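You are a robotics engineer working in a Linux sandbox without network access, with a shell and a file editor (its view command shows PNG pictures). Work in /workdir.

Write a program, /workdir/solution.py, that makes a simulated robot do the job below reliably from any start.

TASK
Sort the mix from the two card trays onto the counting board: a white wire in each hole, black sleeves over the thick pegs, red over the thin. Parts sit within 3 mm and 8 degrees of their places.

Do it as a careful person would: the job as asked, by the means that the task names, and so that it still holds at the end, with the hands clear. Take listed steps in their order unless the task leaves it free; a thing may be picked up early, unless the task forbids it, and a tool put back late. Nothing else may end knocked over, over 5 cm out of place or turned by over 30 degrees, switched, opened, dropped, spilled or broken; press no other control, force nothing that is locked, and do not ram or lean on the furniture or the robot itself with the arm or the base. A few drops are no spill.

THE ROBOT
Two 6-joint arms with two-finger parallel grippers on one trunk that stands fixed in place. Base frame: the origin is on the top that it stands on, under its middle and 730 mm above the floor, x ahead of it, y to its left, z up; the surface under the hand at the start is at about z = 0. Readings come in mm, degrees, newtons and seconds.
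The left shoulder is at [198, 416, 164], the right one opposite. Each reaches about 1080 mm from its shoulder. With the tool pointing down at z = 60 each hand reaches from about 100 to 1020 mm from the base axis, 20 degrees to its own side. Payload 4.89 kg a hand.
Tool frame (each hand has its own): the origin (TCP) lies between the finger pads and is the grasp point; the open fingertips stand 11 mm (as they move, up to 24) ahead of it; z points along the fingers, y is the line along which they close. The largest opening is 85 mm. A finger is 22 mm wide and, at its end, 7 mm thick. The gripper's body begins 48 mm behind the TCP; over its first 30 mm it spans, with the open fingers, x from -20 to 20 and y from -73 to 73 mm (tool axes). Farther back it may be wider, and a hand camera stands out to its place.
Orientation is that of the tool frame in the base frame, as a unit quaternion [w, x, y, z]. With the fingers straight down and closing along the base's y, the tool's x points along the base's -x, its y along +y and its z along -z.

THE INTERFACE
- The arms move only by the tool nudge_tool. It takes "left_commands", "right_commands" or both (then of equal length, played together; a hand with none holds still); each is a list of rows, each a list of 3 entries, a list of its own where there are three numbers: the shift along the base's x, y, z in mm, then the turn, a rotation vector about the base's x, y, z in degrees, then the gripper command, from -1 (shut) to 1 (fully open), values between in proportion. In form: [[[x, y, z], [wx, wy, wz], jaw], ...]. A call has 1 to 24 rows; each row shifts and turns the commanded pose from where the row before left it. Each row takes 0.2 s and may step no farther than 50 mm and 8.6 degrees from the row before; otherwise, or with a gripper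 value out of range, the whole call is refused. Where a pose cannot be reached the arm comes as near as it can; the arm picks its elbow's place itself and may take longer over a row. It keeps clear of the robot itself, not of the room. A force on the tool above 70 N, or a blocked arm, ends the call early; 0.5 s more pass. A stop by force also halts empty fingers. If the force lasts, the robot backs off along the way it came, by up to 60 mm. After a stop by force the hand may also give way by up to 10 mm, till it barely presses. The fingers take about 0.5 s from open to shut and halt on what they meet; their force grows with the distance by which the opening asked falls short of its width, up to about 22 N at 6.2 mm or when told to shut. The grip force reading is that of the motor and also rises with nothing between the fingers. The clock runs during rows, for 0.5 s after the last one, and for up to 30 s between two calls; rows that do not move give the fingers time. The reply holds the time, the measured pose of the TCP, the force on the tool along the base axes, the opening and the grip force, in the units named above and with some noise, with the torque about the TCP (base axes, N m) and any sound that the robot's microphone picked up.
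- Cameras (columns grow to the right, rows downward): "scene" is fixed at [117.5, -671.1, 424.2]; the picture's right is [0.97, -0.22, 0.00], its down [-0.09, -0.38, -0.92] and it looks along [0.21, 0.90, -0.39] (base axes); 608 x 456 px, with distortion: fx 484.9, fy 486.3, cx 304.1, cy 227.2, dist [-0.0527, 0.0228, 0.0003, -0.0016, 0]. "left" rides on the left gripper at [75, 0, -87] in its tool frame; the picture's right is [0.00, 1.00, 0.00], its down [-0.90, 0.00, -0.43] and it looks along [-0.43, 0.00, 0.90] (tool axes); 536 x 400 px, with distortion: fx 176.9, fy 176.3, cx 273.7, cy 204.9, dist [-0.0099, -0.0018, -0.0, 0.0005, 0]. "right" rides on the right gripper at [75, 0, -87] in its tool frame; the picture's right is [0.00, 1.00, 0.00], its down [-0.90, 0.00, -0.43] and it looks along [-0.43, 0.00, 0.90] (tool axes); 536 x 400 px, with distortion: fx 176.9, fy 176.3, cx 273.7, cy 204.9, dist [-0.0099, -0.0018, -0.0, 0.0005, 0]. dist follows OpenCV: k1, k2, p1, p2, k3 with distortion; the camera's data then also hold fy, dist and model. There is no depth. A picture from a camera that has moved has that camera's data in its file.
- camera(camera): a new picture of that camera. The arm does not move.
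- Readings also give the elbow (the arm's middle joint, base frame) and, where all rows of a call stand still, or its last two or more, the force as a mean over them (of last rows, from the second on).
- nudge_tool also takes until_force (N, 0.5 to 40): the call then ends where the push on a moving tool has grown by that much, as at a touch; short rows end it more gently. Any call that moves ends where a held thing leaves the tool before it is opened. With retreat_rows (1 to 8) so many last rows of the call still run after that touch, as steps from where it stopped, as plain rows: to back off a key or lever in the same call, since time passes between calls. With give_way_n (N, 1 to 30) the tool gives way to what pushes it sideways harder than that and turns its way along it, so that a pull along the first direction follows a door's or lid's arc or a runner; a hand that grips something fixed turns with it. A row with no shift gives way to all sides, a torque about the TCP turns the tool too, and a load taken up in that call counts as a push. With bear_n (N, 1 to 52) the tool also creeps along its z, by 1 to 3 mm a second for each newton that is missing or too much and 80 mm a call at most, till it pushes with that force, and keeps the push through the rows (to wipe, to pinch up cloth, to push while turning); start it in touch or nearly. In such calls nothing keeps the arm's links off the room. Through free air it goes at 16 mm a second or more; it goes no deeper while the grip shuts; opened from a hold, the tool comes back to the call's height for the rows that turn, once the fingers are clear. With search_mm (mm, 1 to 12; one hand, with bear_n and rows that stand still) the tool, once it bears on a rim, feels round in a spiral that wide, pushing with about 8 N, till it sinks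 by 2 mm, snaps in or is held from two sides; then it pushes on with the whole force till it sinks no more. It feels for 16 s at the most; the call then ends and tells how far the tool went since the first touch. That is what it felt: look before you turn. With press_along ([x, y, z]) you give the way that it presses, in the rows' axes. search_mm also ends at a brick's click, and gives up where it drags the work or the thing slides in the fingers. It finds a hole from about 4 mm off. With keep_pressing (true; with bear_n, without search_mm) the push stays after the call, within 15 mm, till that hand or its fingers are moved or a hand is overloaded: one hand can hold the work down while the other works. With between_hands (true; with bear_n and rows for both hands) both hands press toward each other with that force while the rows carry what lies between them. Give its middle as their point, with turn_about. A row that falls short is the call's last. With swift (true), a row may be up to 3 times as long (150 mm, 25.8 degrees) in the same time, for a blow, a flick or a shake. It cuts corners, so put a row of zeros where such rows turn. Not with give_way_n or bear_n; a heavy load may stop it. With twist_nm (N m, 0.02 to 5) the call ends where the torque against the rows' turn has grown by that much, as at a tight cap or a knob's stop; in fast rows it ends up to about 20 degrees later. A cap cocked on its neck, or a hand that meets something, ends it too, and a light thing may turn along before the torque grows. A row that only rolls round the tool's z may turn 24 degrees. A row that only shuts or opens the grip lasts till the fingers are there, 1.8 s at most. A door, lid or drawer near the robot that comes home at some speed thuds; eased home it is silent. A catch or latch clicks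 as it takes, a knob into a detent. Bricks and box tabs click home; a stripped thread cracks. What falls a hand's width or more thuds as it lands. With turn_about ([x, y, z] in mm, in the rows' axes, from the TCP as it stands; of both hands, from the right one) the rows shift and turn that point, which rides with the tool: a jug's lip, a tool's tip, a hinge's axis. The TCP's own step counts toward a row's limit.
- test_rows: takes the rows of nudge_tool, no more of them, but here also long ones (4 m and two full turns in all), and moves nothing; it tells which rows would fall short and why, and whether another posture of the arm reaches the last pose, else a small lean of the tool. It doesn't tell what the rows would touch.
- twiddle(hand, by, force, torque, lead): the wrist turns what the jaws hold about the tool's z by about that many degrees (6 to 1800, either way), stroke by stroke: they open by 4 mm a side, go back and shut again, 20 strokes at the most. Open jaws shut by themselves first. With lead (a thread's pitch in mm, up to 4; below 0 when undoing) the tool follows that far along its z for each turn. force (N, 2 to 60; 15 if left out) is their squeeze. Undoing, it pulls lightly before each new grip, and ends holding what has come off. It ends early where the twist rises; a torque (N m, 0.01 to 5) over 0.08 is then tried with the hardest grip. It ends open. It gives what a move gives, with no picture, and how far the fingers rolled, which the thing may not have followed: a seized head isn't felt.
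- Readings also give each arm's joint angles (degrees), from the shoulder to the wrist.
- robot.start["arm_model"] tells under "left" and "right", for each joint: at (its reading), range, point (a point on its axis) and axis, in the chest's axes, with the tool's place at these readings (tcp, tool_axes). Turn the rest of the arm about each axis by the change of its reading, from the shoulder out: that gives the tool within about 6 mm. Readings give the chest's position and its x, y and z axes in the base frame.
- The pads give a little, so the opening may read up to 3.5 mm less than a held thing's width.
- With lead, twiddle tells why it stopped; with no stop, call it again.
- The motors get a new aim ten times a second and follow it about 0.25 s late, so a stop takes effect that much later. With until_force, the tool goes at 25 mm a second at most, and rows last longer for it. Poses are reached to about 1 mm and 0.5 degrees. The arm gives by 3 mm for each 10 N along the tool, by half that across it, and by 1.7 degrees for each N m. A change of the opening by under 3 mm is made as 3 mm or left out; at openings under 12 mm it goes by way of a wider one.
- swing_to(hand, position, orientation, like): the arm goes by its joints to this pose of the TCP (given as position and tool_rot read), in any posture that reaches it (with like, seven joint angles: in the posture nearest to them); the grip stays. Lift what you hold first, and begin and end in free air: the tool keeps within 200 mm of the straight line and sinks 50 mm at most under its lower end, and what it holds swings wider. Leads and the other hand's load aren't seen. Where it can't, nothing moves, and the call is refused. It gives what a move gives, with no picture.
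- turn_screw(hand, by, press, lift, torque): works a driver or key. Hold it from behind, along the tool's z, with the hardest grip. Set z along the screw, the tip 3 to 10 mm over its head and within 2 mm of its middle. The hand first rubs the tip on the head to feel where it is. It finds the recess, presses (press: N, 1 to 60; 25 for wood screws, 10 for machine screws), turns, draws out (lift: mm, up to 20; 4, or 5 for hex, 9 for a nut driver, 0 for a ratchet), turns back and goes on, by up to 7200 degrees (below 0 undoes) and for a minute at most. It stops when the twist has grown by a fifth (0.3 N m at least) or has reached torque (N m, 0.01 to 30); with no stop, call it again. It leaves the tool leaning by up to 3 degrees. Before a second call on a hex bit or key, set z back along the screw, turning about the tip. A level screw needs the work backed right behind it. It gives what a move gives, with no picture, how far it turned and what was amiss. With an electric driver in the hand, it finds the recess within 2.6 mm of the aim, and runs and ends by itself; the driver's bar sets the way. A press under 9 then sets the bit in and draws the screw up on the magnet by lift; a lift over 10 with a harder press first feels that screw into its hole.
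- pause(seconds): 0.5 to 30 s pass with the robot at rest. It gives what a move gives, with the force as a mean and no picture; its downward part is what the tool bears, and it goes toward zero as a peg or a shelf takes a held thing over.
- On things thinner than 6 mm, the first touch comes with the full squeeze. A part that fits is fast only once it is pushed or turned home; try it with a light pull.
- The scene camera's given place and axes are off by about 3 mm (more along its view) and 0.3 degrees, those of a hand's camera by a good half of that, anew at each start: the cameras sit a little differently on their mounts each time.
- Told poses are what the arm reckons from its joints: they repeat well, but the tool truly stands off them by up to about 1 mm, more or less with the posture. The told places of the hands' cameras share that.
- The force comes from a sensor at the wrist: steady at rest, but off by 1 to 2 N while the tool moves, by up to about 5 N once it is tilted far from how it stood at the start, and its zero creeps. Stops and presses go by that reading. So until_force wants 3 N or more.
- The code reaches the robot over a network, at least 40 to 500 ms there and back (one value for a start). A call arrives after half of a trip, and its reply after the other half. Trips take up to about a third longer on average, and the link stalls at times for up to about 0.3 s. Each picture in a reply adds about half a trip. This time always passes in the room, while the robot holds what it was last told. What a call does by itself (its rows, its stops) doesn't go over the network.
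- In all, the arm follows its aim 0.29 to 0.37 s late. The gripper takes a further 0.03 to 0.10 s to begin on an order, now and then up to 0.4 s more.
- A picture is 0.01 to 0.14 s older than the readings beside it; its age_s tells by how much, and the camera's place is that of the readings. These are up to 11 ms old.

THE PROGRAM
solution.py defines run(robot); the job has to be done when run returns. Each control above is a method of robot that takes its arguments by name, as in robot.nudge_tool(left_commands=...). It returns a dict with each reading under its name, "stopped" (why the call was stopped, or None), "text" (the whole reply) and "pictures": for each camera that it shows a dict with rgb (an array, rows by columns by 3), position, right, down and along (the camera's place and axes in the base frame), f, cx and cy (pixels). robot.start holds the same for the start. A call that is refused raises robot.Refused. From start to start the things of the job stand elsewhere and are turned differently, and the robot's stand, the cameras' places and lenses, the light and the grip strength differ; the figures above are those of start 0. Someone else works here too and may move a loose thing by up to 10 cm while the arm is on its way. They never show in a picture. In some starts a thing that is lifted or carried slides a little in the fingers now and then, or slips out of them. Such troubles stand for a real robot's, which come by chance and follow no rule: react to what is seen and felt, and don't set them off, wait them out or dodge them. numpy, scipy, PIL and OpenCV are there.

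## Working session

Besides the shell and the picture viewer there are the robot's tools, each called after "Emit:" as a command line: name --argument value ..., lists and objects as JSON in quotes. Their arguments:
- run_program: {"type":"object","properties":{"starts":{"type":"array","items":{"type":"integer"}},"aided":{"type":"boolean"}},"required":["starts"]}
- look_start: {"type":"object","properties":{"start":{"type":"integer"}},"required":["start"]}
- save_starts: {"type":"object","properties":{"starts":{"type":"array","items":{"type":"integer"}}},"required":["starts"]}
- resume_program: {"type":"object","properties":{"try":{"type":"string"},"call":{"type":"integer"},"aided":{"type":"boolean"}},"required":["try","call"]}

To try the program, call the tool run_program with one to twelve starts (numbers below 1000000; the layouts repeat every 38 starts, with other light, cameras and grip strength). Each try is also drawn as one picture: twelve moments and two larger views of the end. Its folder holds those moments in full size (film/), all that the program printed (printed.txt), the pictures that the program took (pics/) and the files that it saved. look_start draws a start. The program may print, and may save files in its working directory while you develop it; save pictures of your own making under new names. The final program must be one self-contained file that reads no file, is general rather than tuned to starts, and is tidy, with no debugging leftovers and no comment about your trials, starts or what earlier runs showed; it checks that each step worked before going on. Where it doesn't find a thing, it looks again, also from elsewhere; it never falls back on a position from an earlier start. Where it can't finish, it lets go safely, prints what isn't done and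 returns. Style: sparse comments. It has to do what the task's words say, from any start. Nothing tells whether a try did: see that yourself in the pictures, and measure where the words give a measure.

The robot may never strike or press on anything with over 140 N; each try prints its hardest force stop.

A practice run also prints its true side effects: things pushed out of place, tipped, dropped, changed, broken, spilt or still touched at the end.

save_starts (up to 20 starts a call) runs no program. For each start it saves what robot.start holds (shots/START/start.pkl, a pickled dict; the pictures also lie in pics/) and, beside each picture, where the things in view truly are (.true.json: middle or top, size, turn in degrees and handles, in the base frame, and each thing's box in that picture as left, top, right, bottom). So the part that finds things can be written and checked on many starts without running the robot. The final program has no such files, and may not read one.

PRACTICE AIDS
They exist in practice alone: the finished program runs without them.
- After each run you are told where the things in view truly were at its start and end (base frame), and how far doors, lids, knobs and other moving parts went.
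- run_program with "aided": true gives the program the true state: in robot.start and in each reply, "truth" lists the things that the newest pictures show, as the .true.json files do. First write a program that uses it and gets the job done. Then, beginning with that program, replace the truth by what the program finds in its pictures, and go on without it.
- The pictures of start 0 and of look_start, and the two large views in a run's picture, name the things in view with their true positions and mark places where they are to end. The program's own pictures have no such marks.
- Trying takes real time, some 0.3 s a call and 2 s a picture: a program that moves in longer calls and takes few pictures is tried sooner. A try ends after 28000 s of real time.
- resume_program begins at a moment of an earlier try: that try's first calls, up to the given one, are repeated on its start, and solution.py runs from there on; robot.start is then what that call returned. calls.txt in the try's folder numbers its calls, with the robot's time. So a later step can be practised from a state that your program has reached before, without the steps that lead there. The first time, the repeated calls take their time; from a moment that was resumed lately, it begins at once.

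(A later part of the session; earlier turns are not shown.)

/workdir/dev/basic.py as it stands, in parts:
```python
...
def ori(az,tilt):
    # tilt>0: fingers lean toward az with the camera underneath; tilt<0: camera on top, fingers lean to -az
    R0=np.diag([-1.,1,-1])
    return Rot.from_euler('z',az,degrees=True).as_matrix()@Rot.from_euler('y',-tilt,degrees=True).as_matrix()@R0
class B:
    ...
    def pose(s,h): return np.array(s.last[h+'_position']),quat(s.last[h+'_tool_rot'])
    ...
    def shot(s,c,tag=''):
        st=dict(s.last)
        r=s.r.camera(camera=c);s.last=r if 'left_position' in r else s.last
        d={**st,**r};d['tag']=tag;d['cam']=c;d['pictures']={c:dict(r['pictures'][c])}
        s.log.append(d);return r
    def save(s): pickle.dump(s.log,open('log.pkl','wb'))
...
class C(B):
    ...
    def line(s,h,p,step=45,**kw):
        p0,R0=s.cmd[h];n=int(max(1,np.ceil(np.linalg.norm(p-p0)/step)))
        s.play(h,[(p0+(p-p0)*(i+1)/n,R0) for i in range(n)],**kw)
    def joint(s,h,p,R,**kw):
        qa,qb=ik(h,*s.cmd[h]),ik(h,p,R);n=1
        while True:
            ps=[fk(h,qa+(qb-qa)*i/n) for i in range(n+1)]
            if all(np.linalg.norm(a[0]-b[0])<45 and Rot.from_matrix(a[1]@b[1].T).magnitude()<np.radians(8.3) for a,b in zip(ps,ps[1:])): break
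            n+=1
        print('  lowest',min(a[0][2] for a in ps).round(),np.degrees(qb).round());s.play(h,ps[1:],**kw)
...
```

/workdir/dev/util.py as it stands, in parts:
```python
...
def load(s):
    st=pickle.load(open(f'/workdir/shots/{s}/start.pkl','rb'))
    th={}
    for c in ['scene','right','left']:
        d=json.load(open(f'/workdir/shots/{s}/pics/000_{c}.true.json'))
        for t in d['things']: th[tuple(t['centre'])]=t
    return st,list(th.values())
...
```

```bash
cd /workdir; ls; ls dev runs; cat dev/basic.py; cat dev/util.py
```

```text
dev
pics
runs
shots
solution.py
start0
v
dev:
basic.py
bundle.py
cal0.pkl
kin0.py
m1.py
m2.py
m3.py
m4.py
show.py
util.py

runs:
002_start1
004_start0
005_start0
006_start0
007_start0
008_start0
import pickle, time
import numpy as np
from scipy.spatial.transform import Rotation as Rot
def quat(q): return Rot.from_quat([q[1],q[2],q[3],q[0]]).as_matrix()
def ori(az,tilt):
    # tilt>0: fingers lean toward az with the camera underneath; tilt<0: camera on top, fingers lean to -az
    R0=np.diag([-1.,1,-1])
    return Rot.from_euler('z',az,degrees=True).as_matrix()@Rot.from_euler('y',-tilt,degrees=True).as_matrix()@R0
class B:
    def __init__(s,robot):
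        s.r=robot;s.last=robot.start;s.jaw={'left':1.,'right':1.};s.log=[]
    def pose(s,h): return np.array(s.last[h+'_position']),quat(s.last[h+'_tool_rot'])
    def go(s,h,p=None,R=None,jaw=None,step=45,hold=0,**kw):
        p0,R0=s.pose(h)
        p=p0 if p is None else np.array(p,float);R=R0 if R is None else R
        if jaw is not None: s.jaw[h]=jaw
        w=Rot.from_matrix(R@R0.T).as_rotvec(degrees=True);d=p-p0
        n=int(max(1,np.ceil(np.linalg.norm(d)/step),np.ceil(np.linalg.norm(w)/8.4)))
        rows=[[(d/n).tolist(),(w/n).tolist(),s.jaw[h]]]*n+[[[0,0,0],[0,0,0],s.jaw[h]]]*hold
        for i in range(0,len(rows),24):
            s.last=s.r.nudge_tool(**{h+'_commands':rows[i:i+24]},**kw)
            if s.last['stopped']: break
        p1,R1=s.pose(h)
        print(h,'t',s.last['t'],'to',p.round(1),'err',(p1-p).round(2),Rot.from_matrix(R1@R.T).as_rotvec(degrees=True).round(2),'F',s.last[h+'_force'],'w',s.last[h+'_gripper_width'],s.last[h+'_grip_force'],s.last['stopped'],list(s.last['pictures']),s.last[h+'_joint angles'])
    def shot(s,c,tag=''):
        st=dict(s.last)
        r=s.r.camera(camera=c);s.last=r if 'left_position' in r else s.last
        d={**st,**r};d['tag']=tag;d['cam']=c;d['pictures']={c:dict(r['pictures'][c])}
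        s.log.append(d);return r
    def save(s): pickle.dump(s.log,open('log.pkl','wb'))
Z=np.array([0,0,1.])
def ik(h,p,R):
    M=np.array([1,1. if h=='right' else -1.,1]);p=p*M;x=R[:,0]*M;z=R[:,2]*M
    W=p-242*z-np.array([60,-420,164.]);rho=np.hypot(*W[:2])
    q1=np.arctan2(W[1],W[0])-np.arcsin(134/rho)
    r=np.array([np.cos(q1),np.sin(q1),0]);l=np.cross(Z,r)
    q5=np.arccos(z@l);ph=np.arctan2(-z@r,-z[2]);u=r*np.cos(ph)-Z*np.sin(ph)
    V=W-100*u;a,b=V@r,V[2];c=(a*a+b*b-425**2-392**2)/(2*425*392)
    q3=np.arccos(c);q2=np.arctan2(a,b)-np.arctan2(392*np.sin(q3),425+392*c)
    return np.array([q1,q2,q3,q2+q3-ph,q5,np.arctan2(-x@np.cross(z,u),-x@u)])
def fk(h,q):
    M=np.array([1,1. if h=='right' else -1.,1])
    r=np.array([np.cos(q[0]),np.sin(q[0]),0]);l=np.cross(Z,r);ph=q[1]+q[2]-q[3]
    V=np.array([60,-420,164.])+425*(np.sin(q[1])*r+np.cos(q[1])*Z)+392*(np.sin(q[1]+q[2])*r+np.cos(q[1]+q[2])*Z)
    u=r*np.cos(ph)-Z*np.sin(ph);d=-Z*np.cos(ph)-r*np.sin(ph);z=d*np.sin(q[4])+l*np.cos(q[4])
    x=-u*np.cos(q[5])-np.cross(z,u)*np.sin(q[5]);p=V+134*l+100*u+242*z
    return p*M,np.c_[x*M,np.cross(z*M,x*M),z*M]
class C(B):
    def __init__(s,robot):
        B.__init__(s,robot);s.cmd={h:s.pose(h) for h in s.jaw}
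    def play(s,h,poses,hold=0,tag='',**kw):
        rows=[];p0,R0=s.cmd[h]
        for p,R in poses:
            rows.append([(p-p0).tolist(),Rot.from_matrix(R@R0.T).as_rotvec(degrees=True).tolist(),s.jaw[h]]);p0,R0=p,R
        rows+=[[[0,0,0],[0,0,0],s.jaw[h]]]*hold;s.cmd[h]=(p0,R0)
        for i in range(0,len(rows),24):
            s.last=s.r.nudge_tool(**{h+'_commands':rows[i:i+24]},**kw)
            if s.last['stopped']: s.cmd[h]=s.pose(h);break
        p1,R1=s.pose(h)
        print(h[0],tag,s.last['t'],'to',p0.round(1),'err',(p1-p0).round(1),Rot.from_matrix(R1@R0.T).as_rotvec(degrees=True).round(1),'F',s.last[h+'_force'],'w',s.last[h+'_gripper_width'],s.last[h+'_grip_force'],(s.last['stopped'] or '')[:70])
    def line(s,h,p,step=45,**kw):
        p0,R0=s.cmd[h];n=int(max(1,np.ceil(np.linalg.norm(p-p0)/step)))
        s.play(h,[(p0+(p-p0)*(i+1)/n,R0) for i in range(n)],**kw)
    def joint(s,h,p,R,**kw):
        qa,qb=ik(h,*s.cmd[h]),ik(h,p,R);n=1
        while True:
            ps=[fk(h,qa+(qb-qa)*i/n) for i in range(n+1)]
            if all(np.linalg.norm(a[0]-b[0])<45 and Rot.from_matrix(a[1]@b[1].T).magnitude()<np.radians(8.3) for a,b in zip(ps,ps[1:])): break
            n+=1
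        print('  lowest',min(a[0][2] for a in ps).round(),np.degrees(qb).round());s.play(h,ps[1:],**kw)
    def grip(s,h,w):
        s.jaw[h]=max(-1,w/42.5-1);s.play(h,[],hold=3,tag=f'grip {w}')
def truth(b,r,near):
    t=min(r['truth']['things'] if isinstance(r['truth'],dict) else r['truth'],key=lambda t:np.linalg.norm(np.array(t['centre'])-near))
    print('   TRUTH',t['name'][:5],t['centre'],t['yaw'],t['tilt'],'diff',np.round(t['centre']-near,1))
import json,pickle,numpy as np,cv2
def load(s):
    st=pickle.load(open(f'/workdir/shots/{s}/start.pkl','rb'))
    th={}
    for c in ['scene','right','left']:
        d=json.load(open(f'/workdir/shots/{s}/pics/000_{c}.true.json'))
        for t in d['things']: th[tuple(t['centre'])]=t
    return st,list(th.values())
def proj(p,P):
    P=np.asarray(P,float)
    R=np.array([p['right'],p['down'],p['along']])
    c=(P-np.array(p['position']))@R.T
    z=np.where(c[...,2]>1,c[...,2],np.nan)
    x=c[...,0]/z;y=c[...,1]/z
    k1,k2,p1,p2,k3=p['dist'];r2=x*x+y*y
    r2=np.where(r2>4.5,np.nan,r2)
    g=1+k1*r2+k2*r2**2+k3*r2**3
    xd=x*g+2*p1*x*y+p2*(r2+2*x*x);yd=y*g+p1*(r2+2*y*y)+2*p2*x*y
    return np.stack([p['f']*xd+p['cx'],p['fy']*yd+p['cy']],-1)
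def top(p,x0,x1,y0,y1,z,res):
    xs=np.arange(x1,x0,-res);ys=np.arange(y1,y0,-res)
    X,Y=np.meshgrid(xs,ys,indexing='ij')
    uv=np.nan_to_num(proj(p,np.stack([X,Y,np.full_like(X,z,dtype=float)],-1)),nan=-10).astype(np.float32)
    return cv2.remap(p['rgb'],uv[...,0],uv[...,1],cv2.INTER_CUBIC)
def save(n,im): cv2.imwrite('/workdir/v/'+n+'.png',np.ascontiguousarray(im[...,::-1]) if im.ndim==3 else im)
def grid(ims,n):
    h=max(i.shape[0] for i in ims);w=max(i.shape[1] for i in ims)
    ims=[np.pad(i,((0,h-i.shape[0]),(0,w-i.shape[1]),(0,0))) for i in ims]
    while len(ims)%n: ims.append(np.zeros_like(ims[0]))
    return np.vstack([np.hstack(ims[i:i+n]) for i in range(0,len(ims),n)])
```

```bash
cd /workdir; cat dev/bundle.py; cat dev/m2.py; cat dev/show.py; cat shots/0/pics/*right*.true.json | head -c 3000
```

```text
from util import *
from scipy.optimize import least_squares
from scipy.spatial.transform import Rotation as Rot
from scipy.ndimage import map_coordinates
L=pickle.load(open('../runs/004_start0/log.pkl','rb'))
L2=pickle.load(open('../runs/005_start0/log.pkl','rb'))
P=[L[i]['pictures']['right'] for i in (0,1,2,3,4,5,6,7,9)]+[L2[i]['pictures']['right'] for i in (0,6)]
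finger=cv2.dilate((np.max([p['rgb'].max(2) for p in P],0)<110).astype(np.uint8),np.ones((11,11)))
finger[226:,150:225]=1;finger[226:,325:400]=1
G=dict(top=14,stop=34,near=-78,hw=135,sf=50,sb=78,r0=-66,r1=-52,b0=-14,b1=0,lw=50,w0=17,w1=31,ww=50)
def edges(g):
    E=[]
    def rect(c):
        for i in range(4): E.append((c[i],c[(i+1)%4],1))
    t=g['top'];w=g['lw']
    for a,b in ((g['r0'],g['r1']),(g['b0'],g['b1'])): rect([(a,-w,t+.1),(b,-w,t+.1),(b,w,t+.1),(a,w,t+.1)])
    f=g['sf']-.1;w=g['ww'];rect([(f,-w,g['w0']),(f,-w,g['w1']),(f,w,g['w1']),(f,w,g['w0'])])
    h=g['hw'];s=g['stop']
    E+=[((g['near'],-h,t),(g['near'],h,t),0),((g['near'],-h,t),(-25,-h,t),0),((g['near'],h,t),(-25,h,t),0),
        ((g['sf'],-h,t),(g['sf'],-55,t),0),((g['sf'],55,t),(g['sf'],h,t),0),((g['sf'],-h,s),(g['sf'],-55,s),0),((g['sf'],55,s),(g['sf'],h,s),0),
        ((g['sb'],-h,s),(g['sb'],h,s),0),((g['sf'],-h,s),(g['sb'],-h,s),0),((g['sf'],h,s),(g['sb'],h,s),0)]
    return E
N=[max(3,int(np.linalg.norm(np.subtract(a,b))/4)) for a,b,_ in edges(G)]
def samples(g):
    X=[];T=[];K=[];I=[]
    for j,((a,b,k),n) in enumerate(zip(edges(g),N)):
        a=np.array(a,float);b=np.array(b,float);l=np.linalg.norm(b-a);s=np.linspace(2.5/l,1-2.5/l,n)
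        X.append(a+s[:,None]*(b-a));T+=[(b-a)/l]*n;K+=[k]*n;I+=[j]*n
    return np.vstack(X),np.array(T),np.array(K),np.array(I)
def cam(p,mount,own,intr):
    R=np.array([p['right'],p['down'],p['along']]).T;u,_,vt=np.linalg.svd(R);R=u@vt
    q=dict(p);q['position']=p['position']+R@mount[:3]+own[:3];R=Rot.from_rotvec(own[3:],degrees=True).as_matrix()@R@Rot.from_rotvec(mount[3:],degrees=True).as_matrix()
    q['right'],q['down'],q['along']=R.T;q['f']=p['f']+intr[0];q['fy']=p['fy']+intr[0];q['cx']=p['cx']+intr[1];q['cy']=p['cy']+intr[2];return q
keys=list(G)
def unpack(x):
    g=dict(zip(keys,x[:len(keys)]));x=x[len(keys):]
    return g,x[:3],x[3:9],x[9:12],x[12],x[13:].reshape(-1,6)
def world(X,b): return X@Rot.from_euler('z',b[2],degrees=True).as_matrix().T+[b[0],b[1],0]
def measure(x,rad):
    g,b,m,it,bias,own=unpack(x);X,T,K,I=samples(g);M=[]
    for p,o in zip(P,own):
        q=cam(p,m,o,it);uv=proj(q,world(X,b));t=proj(q,world(X+T*.1,b))-uv;t/=np.linalg.norm(t,axis=1,keepdims=True);n=t[:,::-1]*[1,-1]
        ok=np.isfinite(uv).all(1)&(uv>5).all(1)&(uv<[530,394]).all(1);uv=np.nan_to_num(uv);n=np.nan_to_num(n)
        ok&=finger[uv[:,1].clip(0,399).astype(int),uv[:,0].clip(0,535).astype(int)]==0
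        if q['position'][0]>380: ok&=~((I>=8)&(I<12))
        if q['position'][2]>150: ok&=~((I>=8)&(I<12))&(I!=17)&(I!=18)
        s=np.arange(-rad-.5,rad+.6,.25)
        im=p['rgb'].astype(np.float32);pr=0
        for k in (-1,0,1):
            pts=(uv+k*np.nan_to_num(t))[:,None]+s[None,:,None]*n[:,None]
            pr=pr+np.stack([map_coordinates(im[...,c],[pts[...,1],pts[...,0]],order=3) for c in range(3)],-1)/3
        d=pr[:,4:]-pr[:,:-4];s=s[2:-2]
        gr=np.where(K[:,None]==1,d.sum(2),np.abs(d.sum(2)))
        j=gr.argmax(1);ok&=(j>0)&(j<len(s)-1)&(gr.max(1)>20);j=j.clip(1,len(s)-2);a=np.arange(len(j))
        y0,y1,y2=gr[a,j-1],gr[a,j],gr[a,j+1];off=s[j]+.25*.5*(y0-y2)/(y0-2*y1+y2-1e-9)
        M.append((ok,uv+off[:,None]*n,n,np.sign(d.sum(2)[a,j])))
    return M
def res(x,M,raw=False):
    g,b,m,it,bias,own=unpack(x);X,T,K,I=samples(g);W=world(X,b);r=[]
    for p,o,(ok,f,n,sg) in zip(P,own,M):
        r.append(np.nan_to_num(((proj(cam(p,m,o,it),W)-f)*n).sum(1)-bias*sg)[ok])
    if raw: return r
    r=np.concatenate(r)/.15;r=np.sign(r)*np.sqrt(4*np.log1p(r*r/4))*.5
    return np.concatenate([r,(own/[.3,.3,.3,.05,.05,.05]).ravel(),m/[1.5,1.5,1.5,.2,.2,.2],it/IT,(x[:len(keys)]-list(G.values()))/10,[(g['near']+g['sb'])/.01]])
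IT=float(__import__('sys').argv[1])
x=np.r_[list(G.values()),375,200,0,np.zeros(10+6*len(P))]
for rad in (4,3,2,1.5,1.5,1.5):
    M=measure(x,rad);x=least_squares(res,x,args=(M,),max_nfev=12,x_scale='jac').x
np.set_printoptions(precision=2,suppress=True)
g,b,m,it,bias,own=unpack(x);print({k:round(float(v),2) for k,v in g.items()},b,m,it,bias);print(own)
print([(len(r),round(1.48*np.median(abs(r)),3)) for r in res(x,M,True)])
pickle.dump(([cam(p,m,o,it) for p,o in zip(P,own)],b,g),open('cal0.pkl','wb'))
from util import *
from basic import quat,ori
L=pickle.load(open('../runs/005_start0/log.pkl','rb'))
def plane(p,o,a,b,ra,rb,res,step=20,g=.55):
    A,Bb=np.meshgrid(np.arange(*ra,res),np.arange(*rb,res))
    uv=np.nan_to_num(proj(p,np.array(o)+A[...,None]*np.array(a)+Bb[...,None]*np.array(b)),nan=-10).astype(np.float32)
    im=cv2.remap(p['rgb'],uv[...,0],uv[...,1],cv2.INTER_CUBIC);im=(255*(im/255.)**g).astype(np.uint8)
    for v in range(int(np.ceil(ra[0]/step))*step,ra[1],step):
        x=int((v-ra[0])/res);im[::4,x]=(255,255,0);cv2.putText(im,str(v),(x+1,10),0,.35,(255,0,255),1)
    for v in range(int(np.ceil(rb[0]/step))*step,rb[1],step):
        y=int((v-rb[0])/res);im[y,::4]=(255,255,0);cv2.putText(im,str(v),(0,y+10),0,.35,(255,0,255),1)
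    return im
if __name__=='__main__':
  ims=[]
  for i,k in [(9,0),(10,1)]:
    d=L[i];R=ori(-90*k,0);d['left_position']=[380,320,130.5];ims.append(plane(d['pictures']['right'],d['left_position'],R[:,k],R[:,2],(-80,120),(-150,40),.33))
  ims.append(plane(L[7]['pictures']['left'],[0,0,4],[0,1,0],[1,0,0],(330,650),(140,450),.5,g=1))
  ims.append(plane(L[0]['pictures']['right'],[0,0,4],[0,1,0],[1,0,0],(-320,0),(150,460),.5,g=1))
  for s in [0,3]:
    st,_=load(s);ims.append(plane(st['pictures']['scene'],[0,0,0],[1,0,0],[0,0,-1],(-200,150),(-350,20),.6))
  save('a',grid(ims,3))
import sys
from util import *
L=pickle.load(open(sys.argv[1]+'/log.pkl','rb'))
idx=eval(sys.argv[2]) if len(sys.argv)>2 else range(len(L))
ims=[]
for i in idx:
    d=L[i];im=list(d['pictures'].values())[0]['rgb'][:400,:536].copy()
    cv2.putText(im,f"{i} {d['cam']} {d['tag']}",(3,15),0,.5,(255,255,0),1);ims.append(im)
save('a',grid(ims,3))
{"time_s": 0.0, "things": [{"name": "white wire offcut", "centre": [288.0, 544.0, 13.0], "size": [2.0, 2.0, 58.0], "yaw": -169.0, "tilt": 90, "foot_top_z": [12.0, 15.0]}, {"name": "black rubber sleeve", "centre": [352.0, 556.0, 10.0], "size": [11.0, 12.0, 29.0], "yaw": -150.0, "tilt": 90, "foot_top_z": [4.0, 15.0]}, {"name": "red plastic sleeve", "centre": [365.0, 493.0, 8.0], "size": [7.0, 8.0, 23.0], "yaw": -150.0, "tilt": 90, "foot_top_z": [4.0, 11.0], "box": [532, 97, 546, 109]}, {"name": "white wire offcut", "centre": [296.0, 480.0, 13.0], "size": [2.0, 2.0, 58.0], "yaw": 8.0, "tilt": 90, "foot_top_z": [12.0, 15.0], "box": [545, 48, 562, 77]}, {"name": "black rubber sleeve", "centre": [374.0, 426.0, 10.0], "size": [11.0, 12.0, 29.0], "yaw": -150.0, "tilt": 90, "foot_top_z": [4.0, 15.0], "box": [489, 102, 513, 113]}, {"name": "black rubber sleeve", "centre": [227.0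, 503.0, 10.0], "size": [11.0, 12.0, 29.0], "yaw": -150.0, "tilt": 90, "foot_top_z": [4.0, 15.0]}, {"name": "white wire offcut", "centre": [311.0, 416.0, 13.0], "size": [2.0, 2.0, 58.0], "yaw": -170.0, "tilt": 90, "foot_top_z": [12.0, 15.0], "box": [510, 40, 525, 85]}, {"name": "red plastic sleeve", "centre": [239.0, 426.0, 8.0], "size": [7.0, 8.0, 23.0], "yaw": -150.0, "tilt": 90, "foot_top_z": [4.0, 11.0], "box": [530, -5, 555, 18]}, {"name": "red plastic sleeve", "centre": [248.0, -78.0, 8.0], "size": [7.0, 8.0, 23.0], "yaw": 7.0, "tilt": 90, "foot_top_z": [4.0, 11.0], "box": [186, -3, 204, 16]}, {"name": "white wire offcut", "centre": [311.0, -95.0, 13.0], "size": [2.0, 2.0, 58.0], "yaw": 7.0, "tilt": 90, "foot_top_z": [12.0, 15.0], "box": [184, 39, 196, 81]}, {"name": "black rubber sleeve", "centre": [372.0, -130.0, 10.0], "size": [11.0, 12.0, 29.0], "yaw": 7.0, "tilt": 90, "foot_top_z": [4.0, 15.0], "box": [167, 95, 186, 115]}, {"name": "black rubber sleeve", "centre": [233.0, -144.0, 10.0], "size": [11.0, 12.0, 29.0], "yaw": 7.0, "tilt": 90, "foot_top_z": [4.0, 15.0], "box": [132, -13, 157, 2]}, {"name": "white wire offcut", "centre": [300.0, -160.0, 13.0], "size": [2.0, 2.0, 58.0], "yaw": 167.0, "tilt": 90, "foot_top_z": [12.0, 15.0], "box": [141, 27, 150, 75]}, {"name": "red plastic sleeve", "centre": [356.0, -207.0, 8.0], "size": [7.0, 8.0, 23.0], "yaw": 7.0, "tilt": 90, "foot_top_z": [4.0, 11.0], "box": [124, 89, 137, 102]}, {"name": "white wire offcut", "centre": [284.0, -220.0, 13.0], "size": [2.0, 2.0, 58.0], "yaw": -10.0, "tilt": 90, "foot_top_z": [12.0, 15.0], "box": [90, 13, 115, 64]}, {"name": "black rubber sleeve", "centre": [220.0, -211.0, 10.0], "size": [11.0, 12.0, 29.0], "yaw": 7.0, "tilt": 90, "foot_top_z": [4.0, 15.0], "box": [100, -11, 110, -7]}]}
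```

View /workdir/start0/pics/000_scene.png

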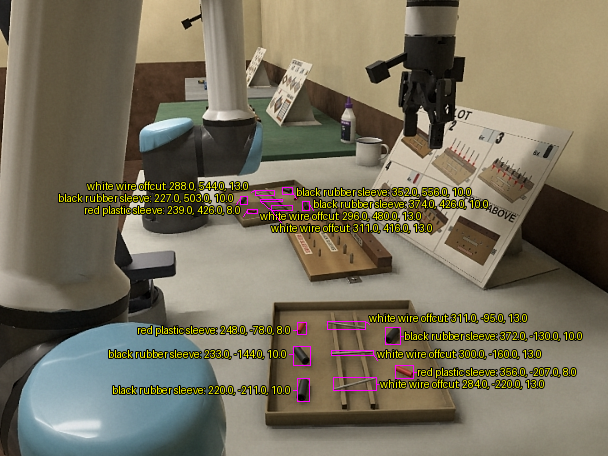

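```bash
cd /workdir/dev; python -c "
import pickle
for r in ['004','005','006','007']:
    L=pickle.load(open('../runs/%s_start0/log.pkl'%r,'rb'))
    print(r,[(i,d['cam'],d['tag']) for i,d in enumerate(L)])
"; python show.py ../runs/005_start0 "[0,6,7]"; ls ../runs/007_start0 ../runs/007_start0/*/ | head -50
```

```text
004 [(0, 'right', ''), (1, 'right', ''), (2, 'right', ''), (3, 'right', ''), (4, 'right', ''), (5, 'right', ''), (6, 'right', ''), (7, 'right', ''), (8, 'scene', ''), (9, 'right', ''), (10, 'right', ''), (11, 'right', ''), (12, 'right', ''), (13, 'right', ''), (14, 'right', ''), (15, 'right', ''), (16, 'right', ''), (17, 'right', ''), (18, 'right', ''), (19, 'right', ''), (20, 'right', '')]
005 [(0, 'right', ''), (1, 'right', ''), (2, 'right', ''), (3, 'right', ''), (4, 'right', ''), (5, 'left', ''), (6, 'right', ''), (7, 'left', ''), (8, 'right', ''), (9, 'right', ''), (10, 'right', ''), (11, 'right', ''), (12, 'right', ''), (13, 'right', '')]
006 [(0, 'right', 'wire over'), (1, 'right', 'wire down'), (2, 'right', 'wire shut'), (3, 'right', 'wire up'), (4, 'right', 'wire 40'), (5, 'right', 'wire 4'), (6, 'right', 'wire in'), (7, 'right', 'wire open'), (8, 'right', 'wire away'), (9, 'right', 'black over'), (10, 'right', 'black down'), (11, 'right', 'black shut'), (12, 'right', 'black up'), (13, 'right', 'black 40'), (14, 'right', 'black 4'), (15, 'right', 'black in'), (16, 'right', 'black open'), (17, 'right', 'black away'), (18, 'right', 'red over'), (19, 'right', 'red down'), (20, 'right', 'red shut'), (21, 'right', 'red up'), (22, 'right', 'red 40'), (23, 'right', 'red 4'), (24, 'right', 'red in'), (25, 'right', 'red open'), (26, 'right', 'red away')]
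007 [(0, 'right', 'wire over'), (1, 'right', 'wire down'), (2, 'right', 'wire shut'), (3, 'right', 'wire up'), (4, 'right', 'wire 30'), (5, 'right', 'wire 4'), (6, 'right', 'wire in'), (7, 'right', 'wire open'), (8, 'right', 'wire away'), (9, 'right', 'black over'), (10, 'right', 'black down'), (11, 'right', 'black shut'), (12, 'right', 'black up'), (13, 'right', 'black 30'), (14, 'right', 'black 4'), (15, 'right', 'black in'), (16, 'right', 'black open'), (17, 'right', 'black away'), (18, 'right', 'black over'), (19, 'right', 'black down'), (20, 'right', 'black shut'), (21, 'right', 'black up'), (22, 'right', 'black 30'), (23, 'right', 'black 4'), (24, 'right', 'black in'), (25, 'right', 'black open'), (26, 'right', 'black away'), (27, 'right', 'red over'), (28, 'right', 'red down'), (29, 'right', 'red shut'), (30, 'right', 'red up'), (31, 'right', 'red 30'), (32, 'right', 'red 4'), (33, 'right', 'red in'), (34, 'right', 'red open'), (35, 'right', 'red away'), (36, 'right', 'red over'), (37, 'right', 'red down'), (38, 'right', 'red shut'), (39, 'right', 'red up'), (40, 'right', 'red 30'), (41, 'right', 'red 4'), (42, 'right', 'red in'), (43, 'right', 'red open'), (44, 'right', 'red away')]
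../runs/007_start0:
calls.txt
film
film.png
log.pkl
pics
printed.txt
solution.py

../runs/007_start0/film/:
00_0s.png
01_16s.png
02_30s.png
03_48s.png
04_67s.png
05_79s.png
06_100s.png
07_113s.png
08_138s.png
09_162s.png
10_184s.png
11_214s.png

../runs/007_start0/pics/:
000_left.json
000_left.png
000_right.json
000_right.png
000_scene.json
000_scene.png
004_right.json
004_right.png
010_right.json
010_right.png
012_right.json
012_right.png
014_right.json
014_right.png
020_right.json
020_right.png
022_right.json
022_right.png
029_right.json
029_right.png
031_right.json
031_right.png
035_right.json
035_right.png
039_right.json
039_right.png
```

View /workdir/v/a.png

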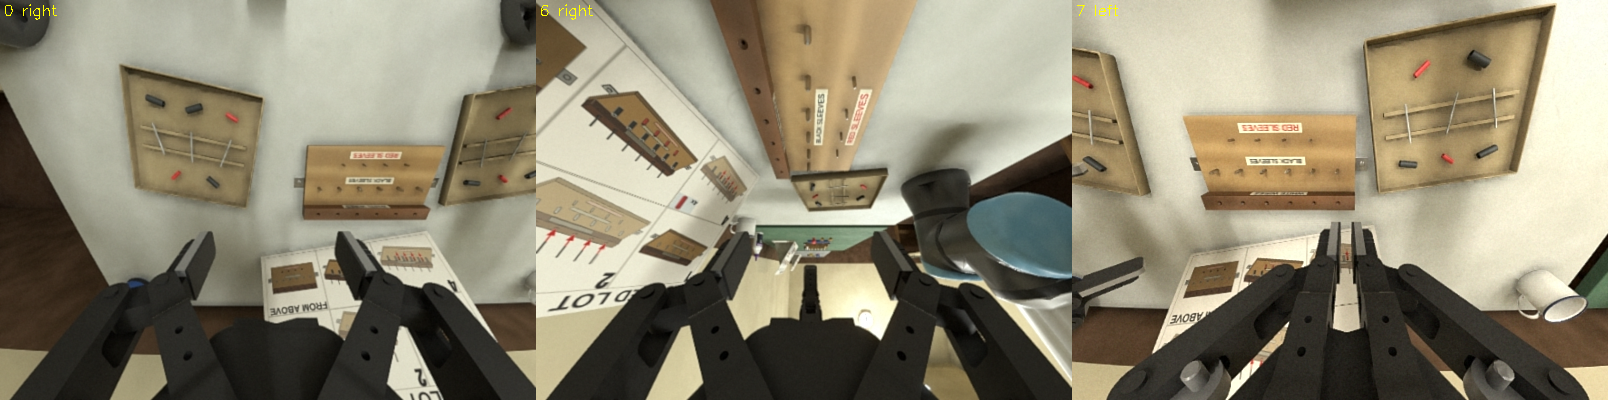

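```bash
cd /workdir/dev; python show.py ../runs/007_start0 "[0,3,4,9,12,13]"; cat ../runs/007_start0/solution.py | sed -n '/^def run/,$p'; head -40 ../runs/007_start0/printed.txt | cut -c1-200
```

```text
def run(robot):
    b=C(robot);h='right'
    b.joint(h,np.array([380,0,200.]),ori(0,0))
    th=30
    for name,c,az,Ln,dia,back,w,tgt in [('wire',(300,-160,13.2),-8.5,58,2.4,20,0,(437.3,95,34)),('black',(372.4,-130.2,9.7),43,29,11.5,8,9,(383.3,95,34.5)),('black',(233,-144,9.7),101,29,11.5,8,7,(383.3,137,34.5)),('red',(356.7,-207.2,7.7),127.8,23,7.5,4.5,4,(333.3,137,30)),('red',(248,-78,7.7),63,23,7.5,4.5,0,(333.3,179,30))]:
        print('=====',name)
        a=np.array([np.cos(np.radians(az)),np.sin(np.radians(az)),0]);R=ori(az,th);c=np.array(c)
        corner=c-a*(Ln/2-back);corner[2]=4.
        p=corner-R@[11,0,24]
        b.jaw[h]=(dia+12)/42.5-1
        b.joint(h,p+100*Z,R);b.line(h,p+25*Z);b.shot(h,name+' over')
        b.line(h,p+3*Z)
        b.line(h,p-3*Z,step=.6,until_force=3,tag='floor')
        b.line(h,b.pose(h)[0]+Z*.7,hold=2);b.shot(h,name+' down')
        b.grip(h,w);r=b.shot(h,name+' shut');truth(b,r,c)
        p1,R1=b.pose(h);mid=R1.T@(c-p1);tip=R1.T@(c+a*Ln/2-p1)
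        b.line(h,p1+30*Z,step=10);r=b.shot(h,name+' up');p1,R1=b.pose(h);truth(b,r,p1+R1@mid)
        b.line(h,p1+90*Z)
        R2=ori(180,th-90)
        q=np.array(tgt)-R2@tip
        b.joint(h,q+90*Z-[40,0,0],R2);b.line(h,q+30*Z);r=b.shot(h,name+' 30');p1,R1=b.pose(h);truth(b,r,p1+R1@mid)
        b.line(h,q+4*Z,hold=2);r=b.shot(h,name+' 4');p1,R1=b.pose(h);truth(b,r,p1+R1@mid)
        for dz in [-2,-6,-10,-13]:
            b.line(h,q+dz*Z,step=.8,until_force=4)
            if b.last['stopped']: break
        r=b.shot(h,name+' in');p1,R1=b.pose(h);truth(b,r,p1+R1@mid)
        b.grip(h,dia+10);r=b.shot(h,name+' open');truth(b,r,p1+R1@mid)
        b.line(h,p1-25*R2[:,2]+15*Z);b.line(h,p1-40*R2[:,2]+80*Z);r=b.shot(h,name+' away');truth(b,r,p1+R1@mid)
    b.save()
  lowest 200.0 [ 38.   6. 105. 112.  90.  38.]
r  1.5 to [380.   0. 200.] err [-0.2  0.1 -0.4] [ 0.1 -0.2 -0. ] F [-0.1, 0.2, 0.4] w 85.3 0.1 
===== wire
  lowest 130.0 [ 42. -15. 148. 153. 113.  47.]
r  3.4 to [ 288.7 -158.3  130.3] err [-0.3  0.4 -0.2] [ 0.1 -0.   0.2] F [0.8, -1.6, 0.8] w 14.9 0.1 
r  4.8 to [ 288.7 -158.3   55.3] err [ 0.3 -0.2 -0.3] [-0.1  0.   0.1] F [0.1, -1.1, 1.6] w 14.9 0.0 
r  6.7 to [ 288.7 -158.3   33.3] err [ 0.5  0.1 -0.5] [-0.1  0.   0.1] F [0.4, -1.0, 0.7] w 14.9 0.1 
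r floor 9.3 to [ 288.7 -158.3   27.3] err [0.5 0.2 3.2] [-0.1  0.   0.1] F [-0.1, -0.9, 1.2] w 14.9 0.1 stopped in row 8 (right hand): the force on the tool changed by as muc
r  10.9 to [ 289.2 -158.1   31.2] err [-0.4  0.2  0. ] [0. 0. 0.] F [0.2, -0.9, 0.4] w 14.9 0.1 
r grip 0 13.3 to [ 289.2 -158.1   31.2] err [-0.4  0.2  0. ] [0. 0. 0.] F [0.3, -1.0, 0.5] w 2.4 15.9 
   TRUTH white [300.0, -160.0, 13.0] 18.0 90 diff [ 0.   0.  -0.2]
r  15.7 to [ 288.8 -157.9   61.2] err [ 0.  -0.3  0. ] [0. 0. 0.] F [0.4, -0.7, -0.5] w 2.4 16.3 
   TRUTH white [300.0, -160.0, 43.0] 19.0 90 diff [ 0.   0.3 -0.2]
r  17.9 to [ 288.8 -158.2  151.2] err [-1.2 -0.1  0.1] [0. 0. 0.] F [0.5, -0.9, 0.2] w 2.4 16.5 
  lowest 151.0 [  63.   28.  116.  182.  141. -135.]
r  23.7 to [379.3  94.5 164.4] err [-0.5  0.5  0.3] [ 0.2 -0.  -0.3] F [-0.2, -1.6, 0.9] w 2.4 16.2 
r  25.1 to [419.3  94.5 104.4] err [ 0.1  0.1 -0.2] [ 0.3  0.1 -0.2] F [0.0, -1.4, 1.9] w 2.4 17.0 
   TRUTH white [437.0, 94.0, 93.0] -1.0 180 diff [-0.4 -1.   0.2]
r  27.2 to [419.3  94.5  78.4] err [-0.2  0.2  0.2] [ 0.3  0.1 -0.2] F [0.7, -2.0, 1.6] w 2.4 16.8 
   TRUTH white [437.0, 94.0, 67.0] -1.0 180 diff [-0.1 -1.1 -0.2]
r  30.4 to [419.3  94.5  72.4] err [-0.1 -0.1 -0.5] [ 0.3  0.1 -0.2] F [-0.1, -0.5, 1.7] w 2.4 16.2 
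r  32.4 to [419.3  94.5  68.4] err [-0.1  0.2 -0.4] [ 0.3  0.1 -0.2] F [0.5, -1.1, 2.0] w 2.4 16.8 
r  34.4 to [419.3  94.5  64.4] err [-0.2  0.1 -0.4] [ 0.2  0.1 -0.4] F [0.4, -1.0, 1.1] w 2.4 16.3 
r  36.2 to [419.3  94.5  61.4] err [-0.1  0.3 -0.9] [ 0.2  0.1 -0.4] F [0.2, -1.4, 0.5] w 2.4 16.9 
   TRUTH white [437.0, 94.0, 49.0] -1.0 180 diff [-0.2 -1.1 -0.1]
r grip 12.4 38.7 to [419.3  94.5  61.4] err [-0.1  0.3 -0.8] [ 0.2  0.1 -0.4] F [0.0, -1.2, 1.1] w 11.9 0.1 
   TRUTH white [437.0, 95.0, 43.0] -1.0 180 diff [-0.2 -0.1 -6.1]
r  40.6 to [397.5  94.8  88. ] err [-0.5  0.1 -0.4] [ 0.4 -0.  -0.2] F [1.3, -0.8, 0.8] w 11.9 0.1 
r  42.1 to [384.6  94.8 160.5] err [-0.1 -0.4 -0.9] [ 0.3  0.1 -0.2] F [-0.1, -1.6, -0.2] w 11.9 0.0 
   TRUTH white [437.0, 95.0, 43.0] -1.0 180 diff [-0.2 -0.1 -6.1]
===== black
  lowest 130.0 [ 16. -13. 149. 164.  77. -24.]
r  47.8 to [ 365.8 -136.3  130.3] err [-0.2  0.2 -0.5] [ 0.2  0.3 -0.3] F [-0.5, 0.5, 0.2] w 24.0 0.0 
r  49.1 to [ 365.8 -136.3   55.3] err [-0.4 -0.4 -0.3] [-0.   0.2 -0.1] F [-0.2, 0.5, 1.5] w 24.0 0.0 
r  50.9 to [ 365.8 -136.3   33.3] err [-0.  -0.4 -0.4] [-0.   0.2 -0.1] F [-0.2, 0.5, 1.2] w 24.0 0.1 
r floor 53.2 to [ 365.8 -136.3   27.3] err [-0.  -0.4  2.9] [-0.   0.2 -0.1] F [-0.5, 0.5, 1.7] w 24.0 0.0 stopped in row 7 (right hand): the force on the tool changed by as muc
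r  54.8 to [ 365.8 -136.7   30.9] err [-0.1 -0.1  0.3] [0. 0. 0.] F [0.0, 0.5, 1.2] w 24.0 0.2 
r grip 9 57.5 to [ 365.8 -136.7   30.9] err [-0.1 -0.1  0.3] [0. 0. 0.] F [0.0, 0.4, 1.2] w 9.7 6.7 
   TRUTH black [372.0, -131.0, 10.0] -53.0 90 diff [-0.4 -0.8  0.3]
r  59.8 to [ 365.7 -136.8   61.2] err [-0.2  0.2  0.1] [0. 0. 0.] F [-0.4, 0.5, 0.3] w 9.7 5.9 
```

View /workdir/v/a.png

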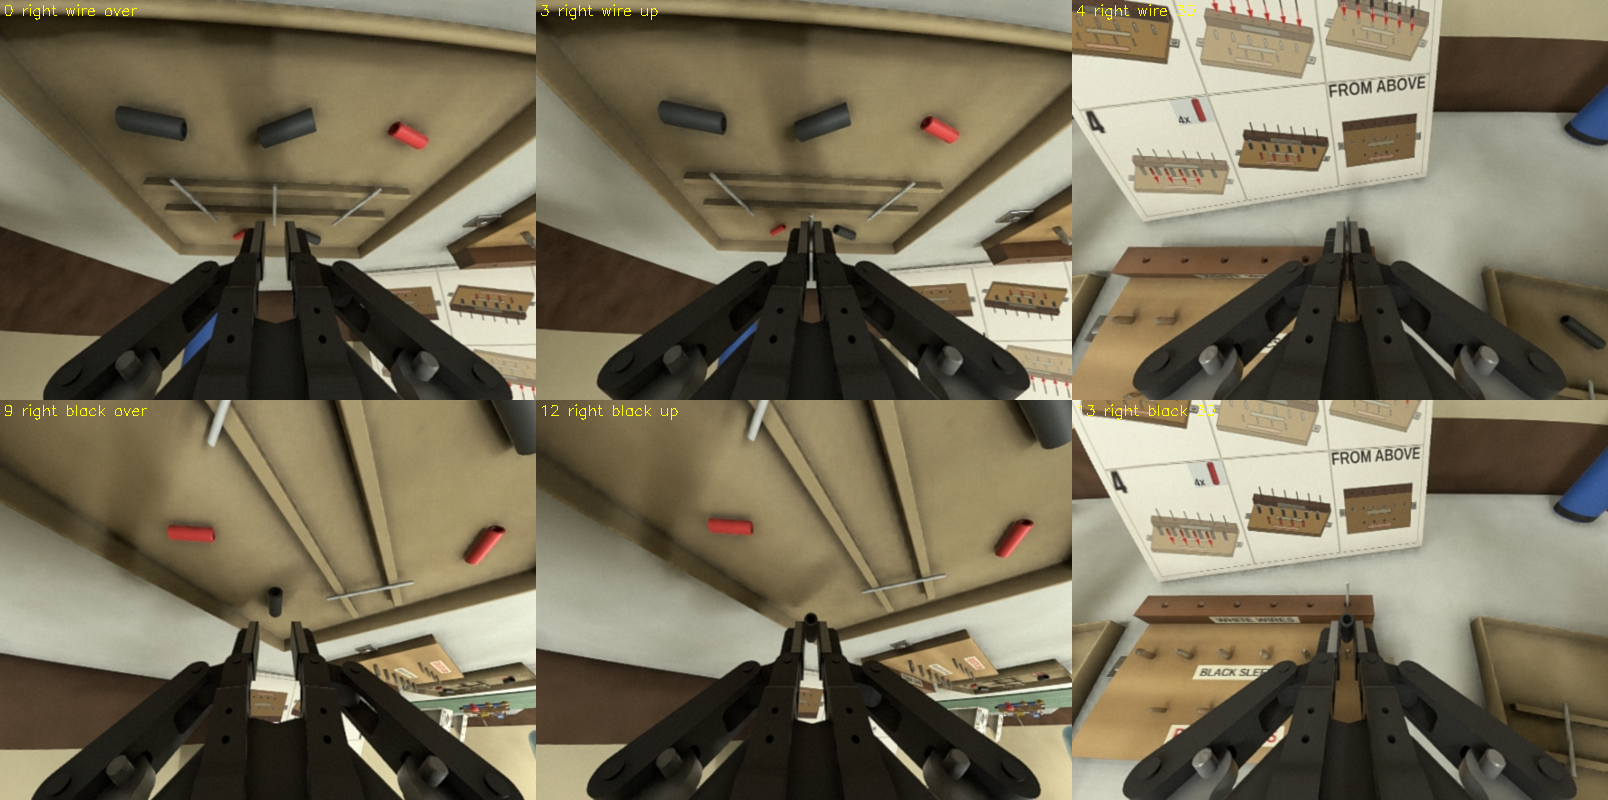

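```bash
cd /workdir; cat dev/basic.py > solution.py; cat >> solution.py <<'EOF'
def run(robot):
    b=C(robot)
    for h in ('left','right'):
        p=b.pose(h)[0].copy();p[2]=400;b.line(h,p)
    R=ori(0,0)
    b.joint('left',np.array([365,540,400.]),R)
    b.joint('right',np.array([365,-100,400.]),R);b.shot('right','a')
    b.line('right',np.array([365,60,400.]));b.shot('right','b')
    b.line('right',np.array([365,140,400.]));b.shot('right','c')
    b.line('right',np.array([365,-100,400.]));b.shot('left','a')
    b.line('left',np.array([365,380,400.]));b.shot('left','b')
    T=np.array(list({tuple(t['centre']) for d in b.log for t in (d['truth']['things'] if isinstance(d['truth'],dict) else d['truth'])}))
    for h,m in (('left',T[:,1]>200),('right',T[:,1]<200)):
        c=T[m].mean(0);b.line(h,np.array([c[0]+50,c[1],290.]));b.shot(h,'tray')
    b.save()
import builtins
def print(*a,**k): pass
EOF
```

```text
(no output)
```

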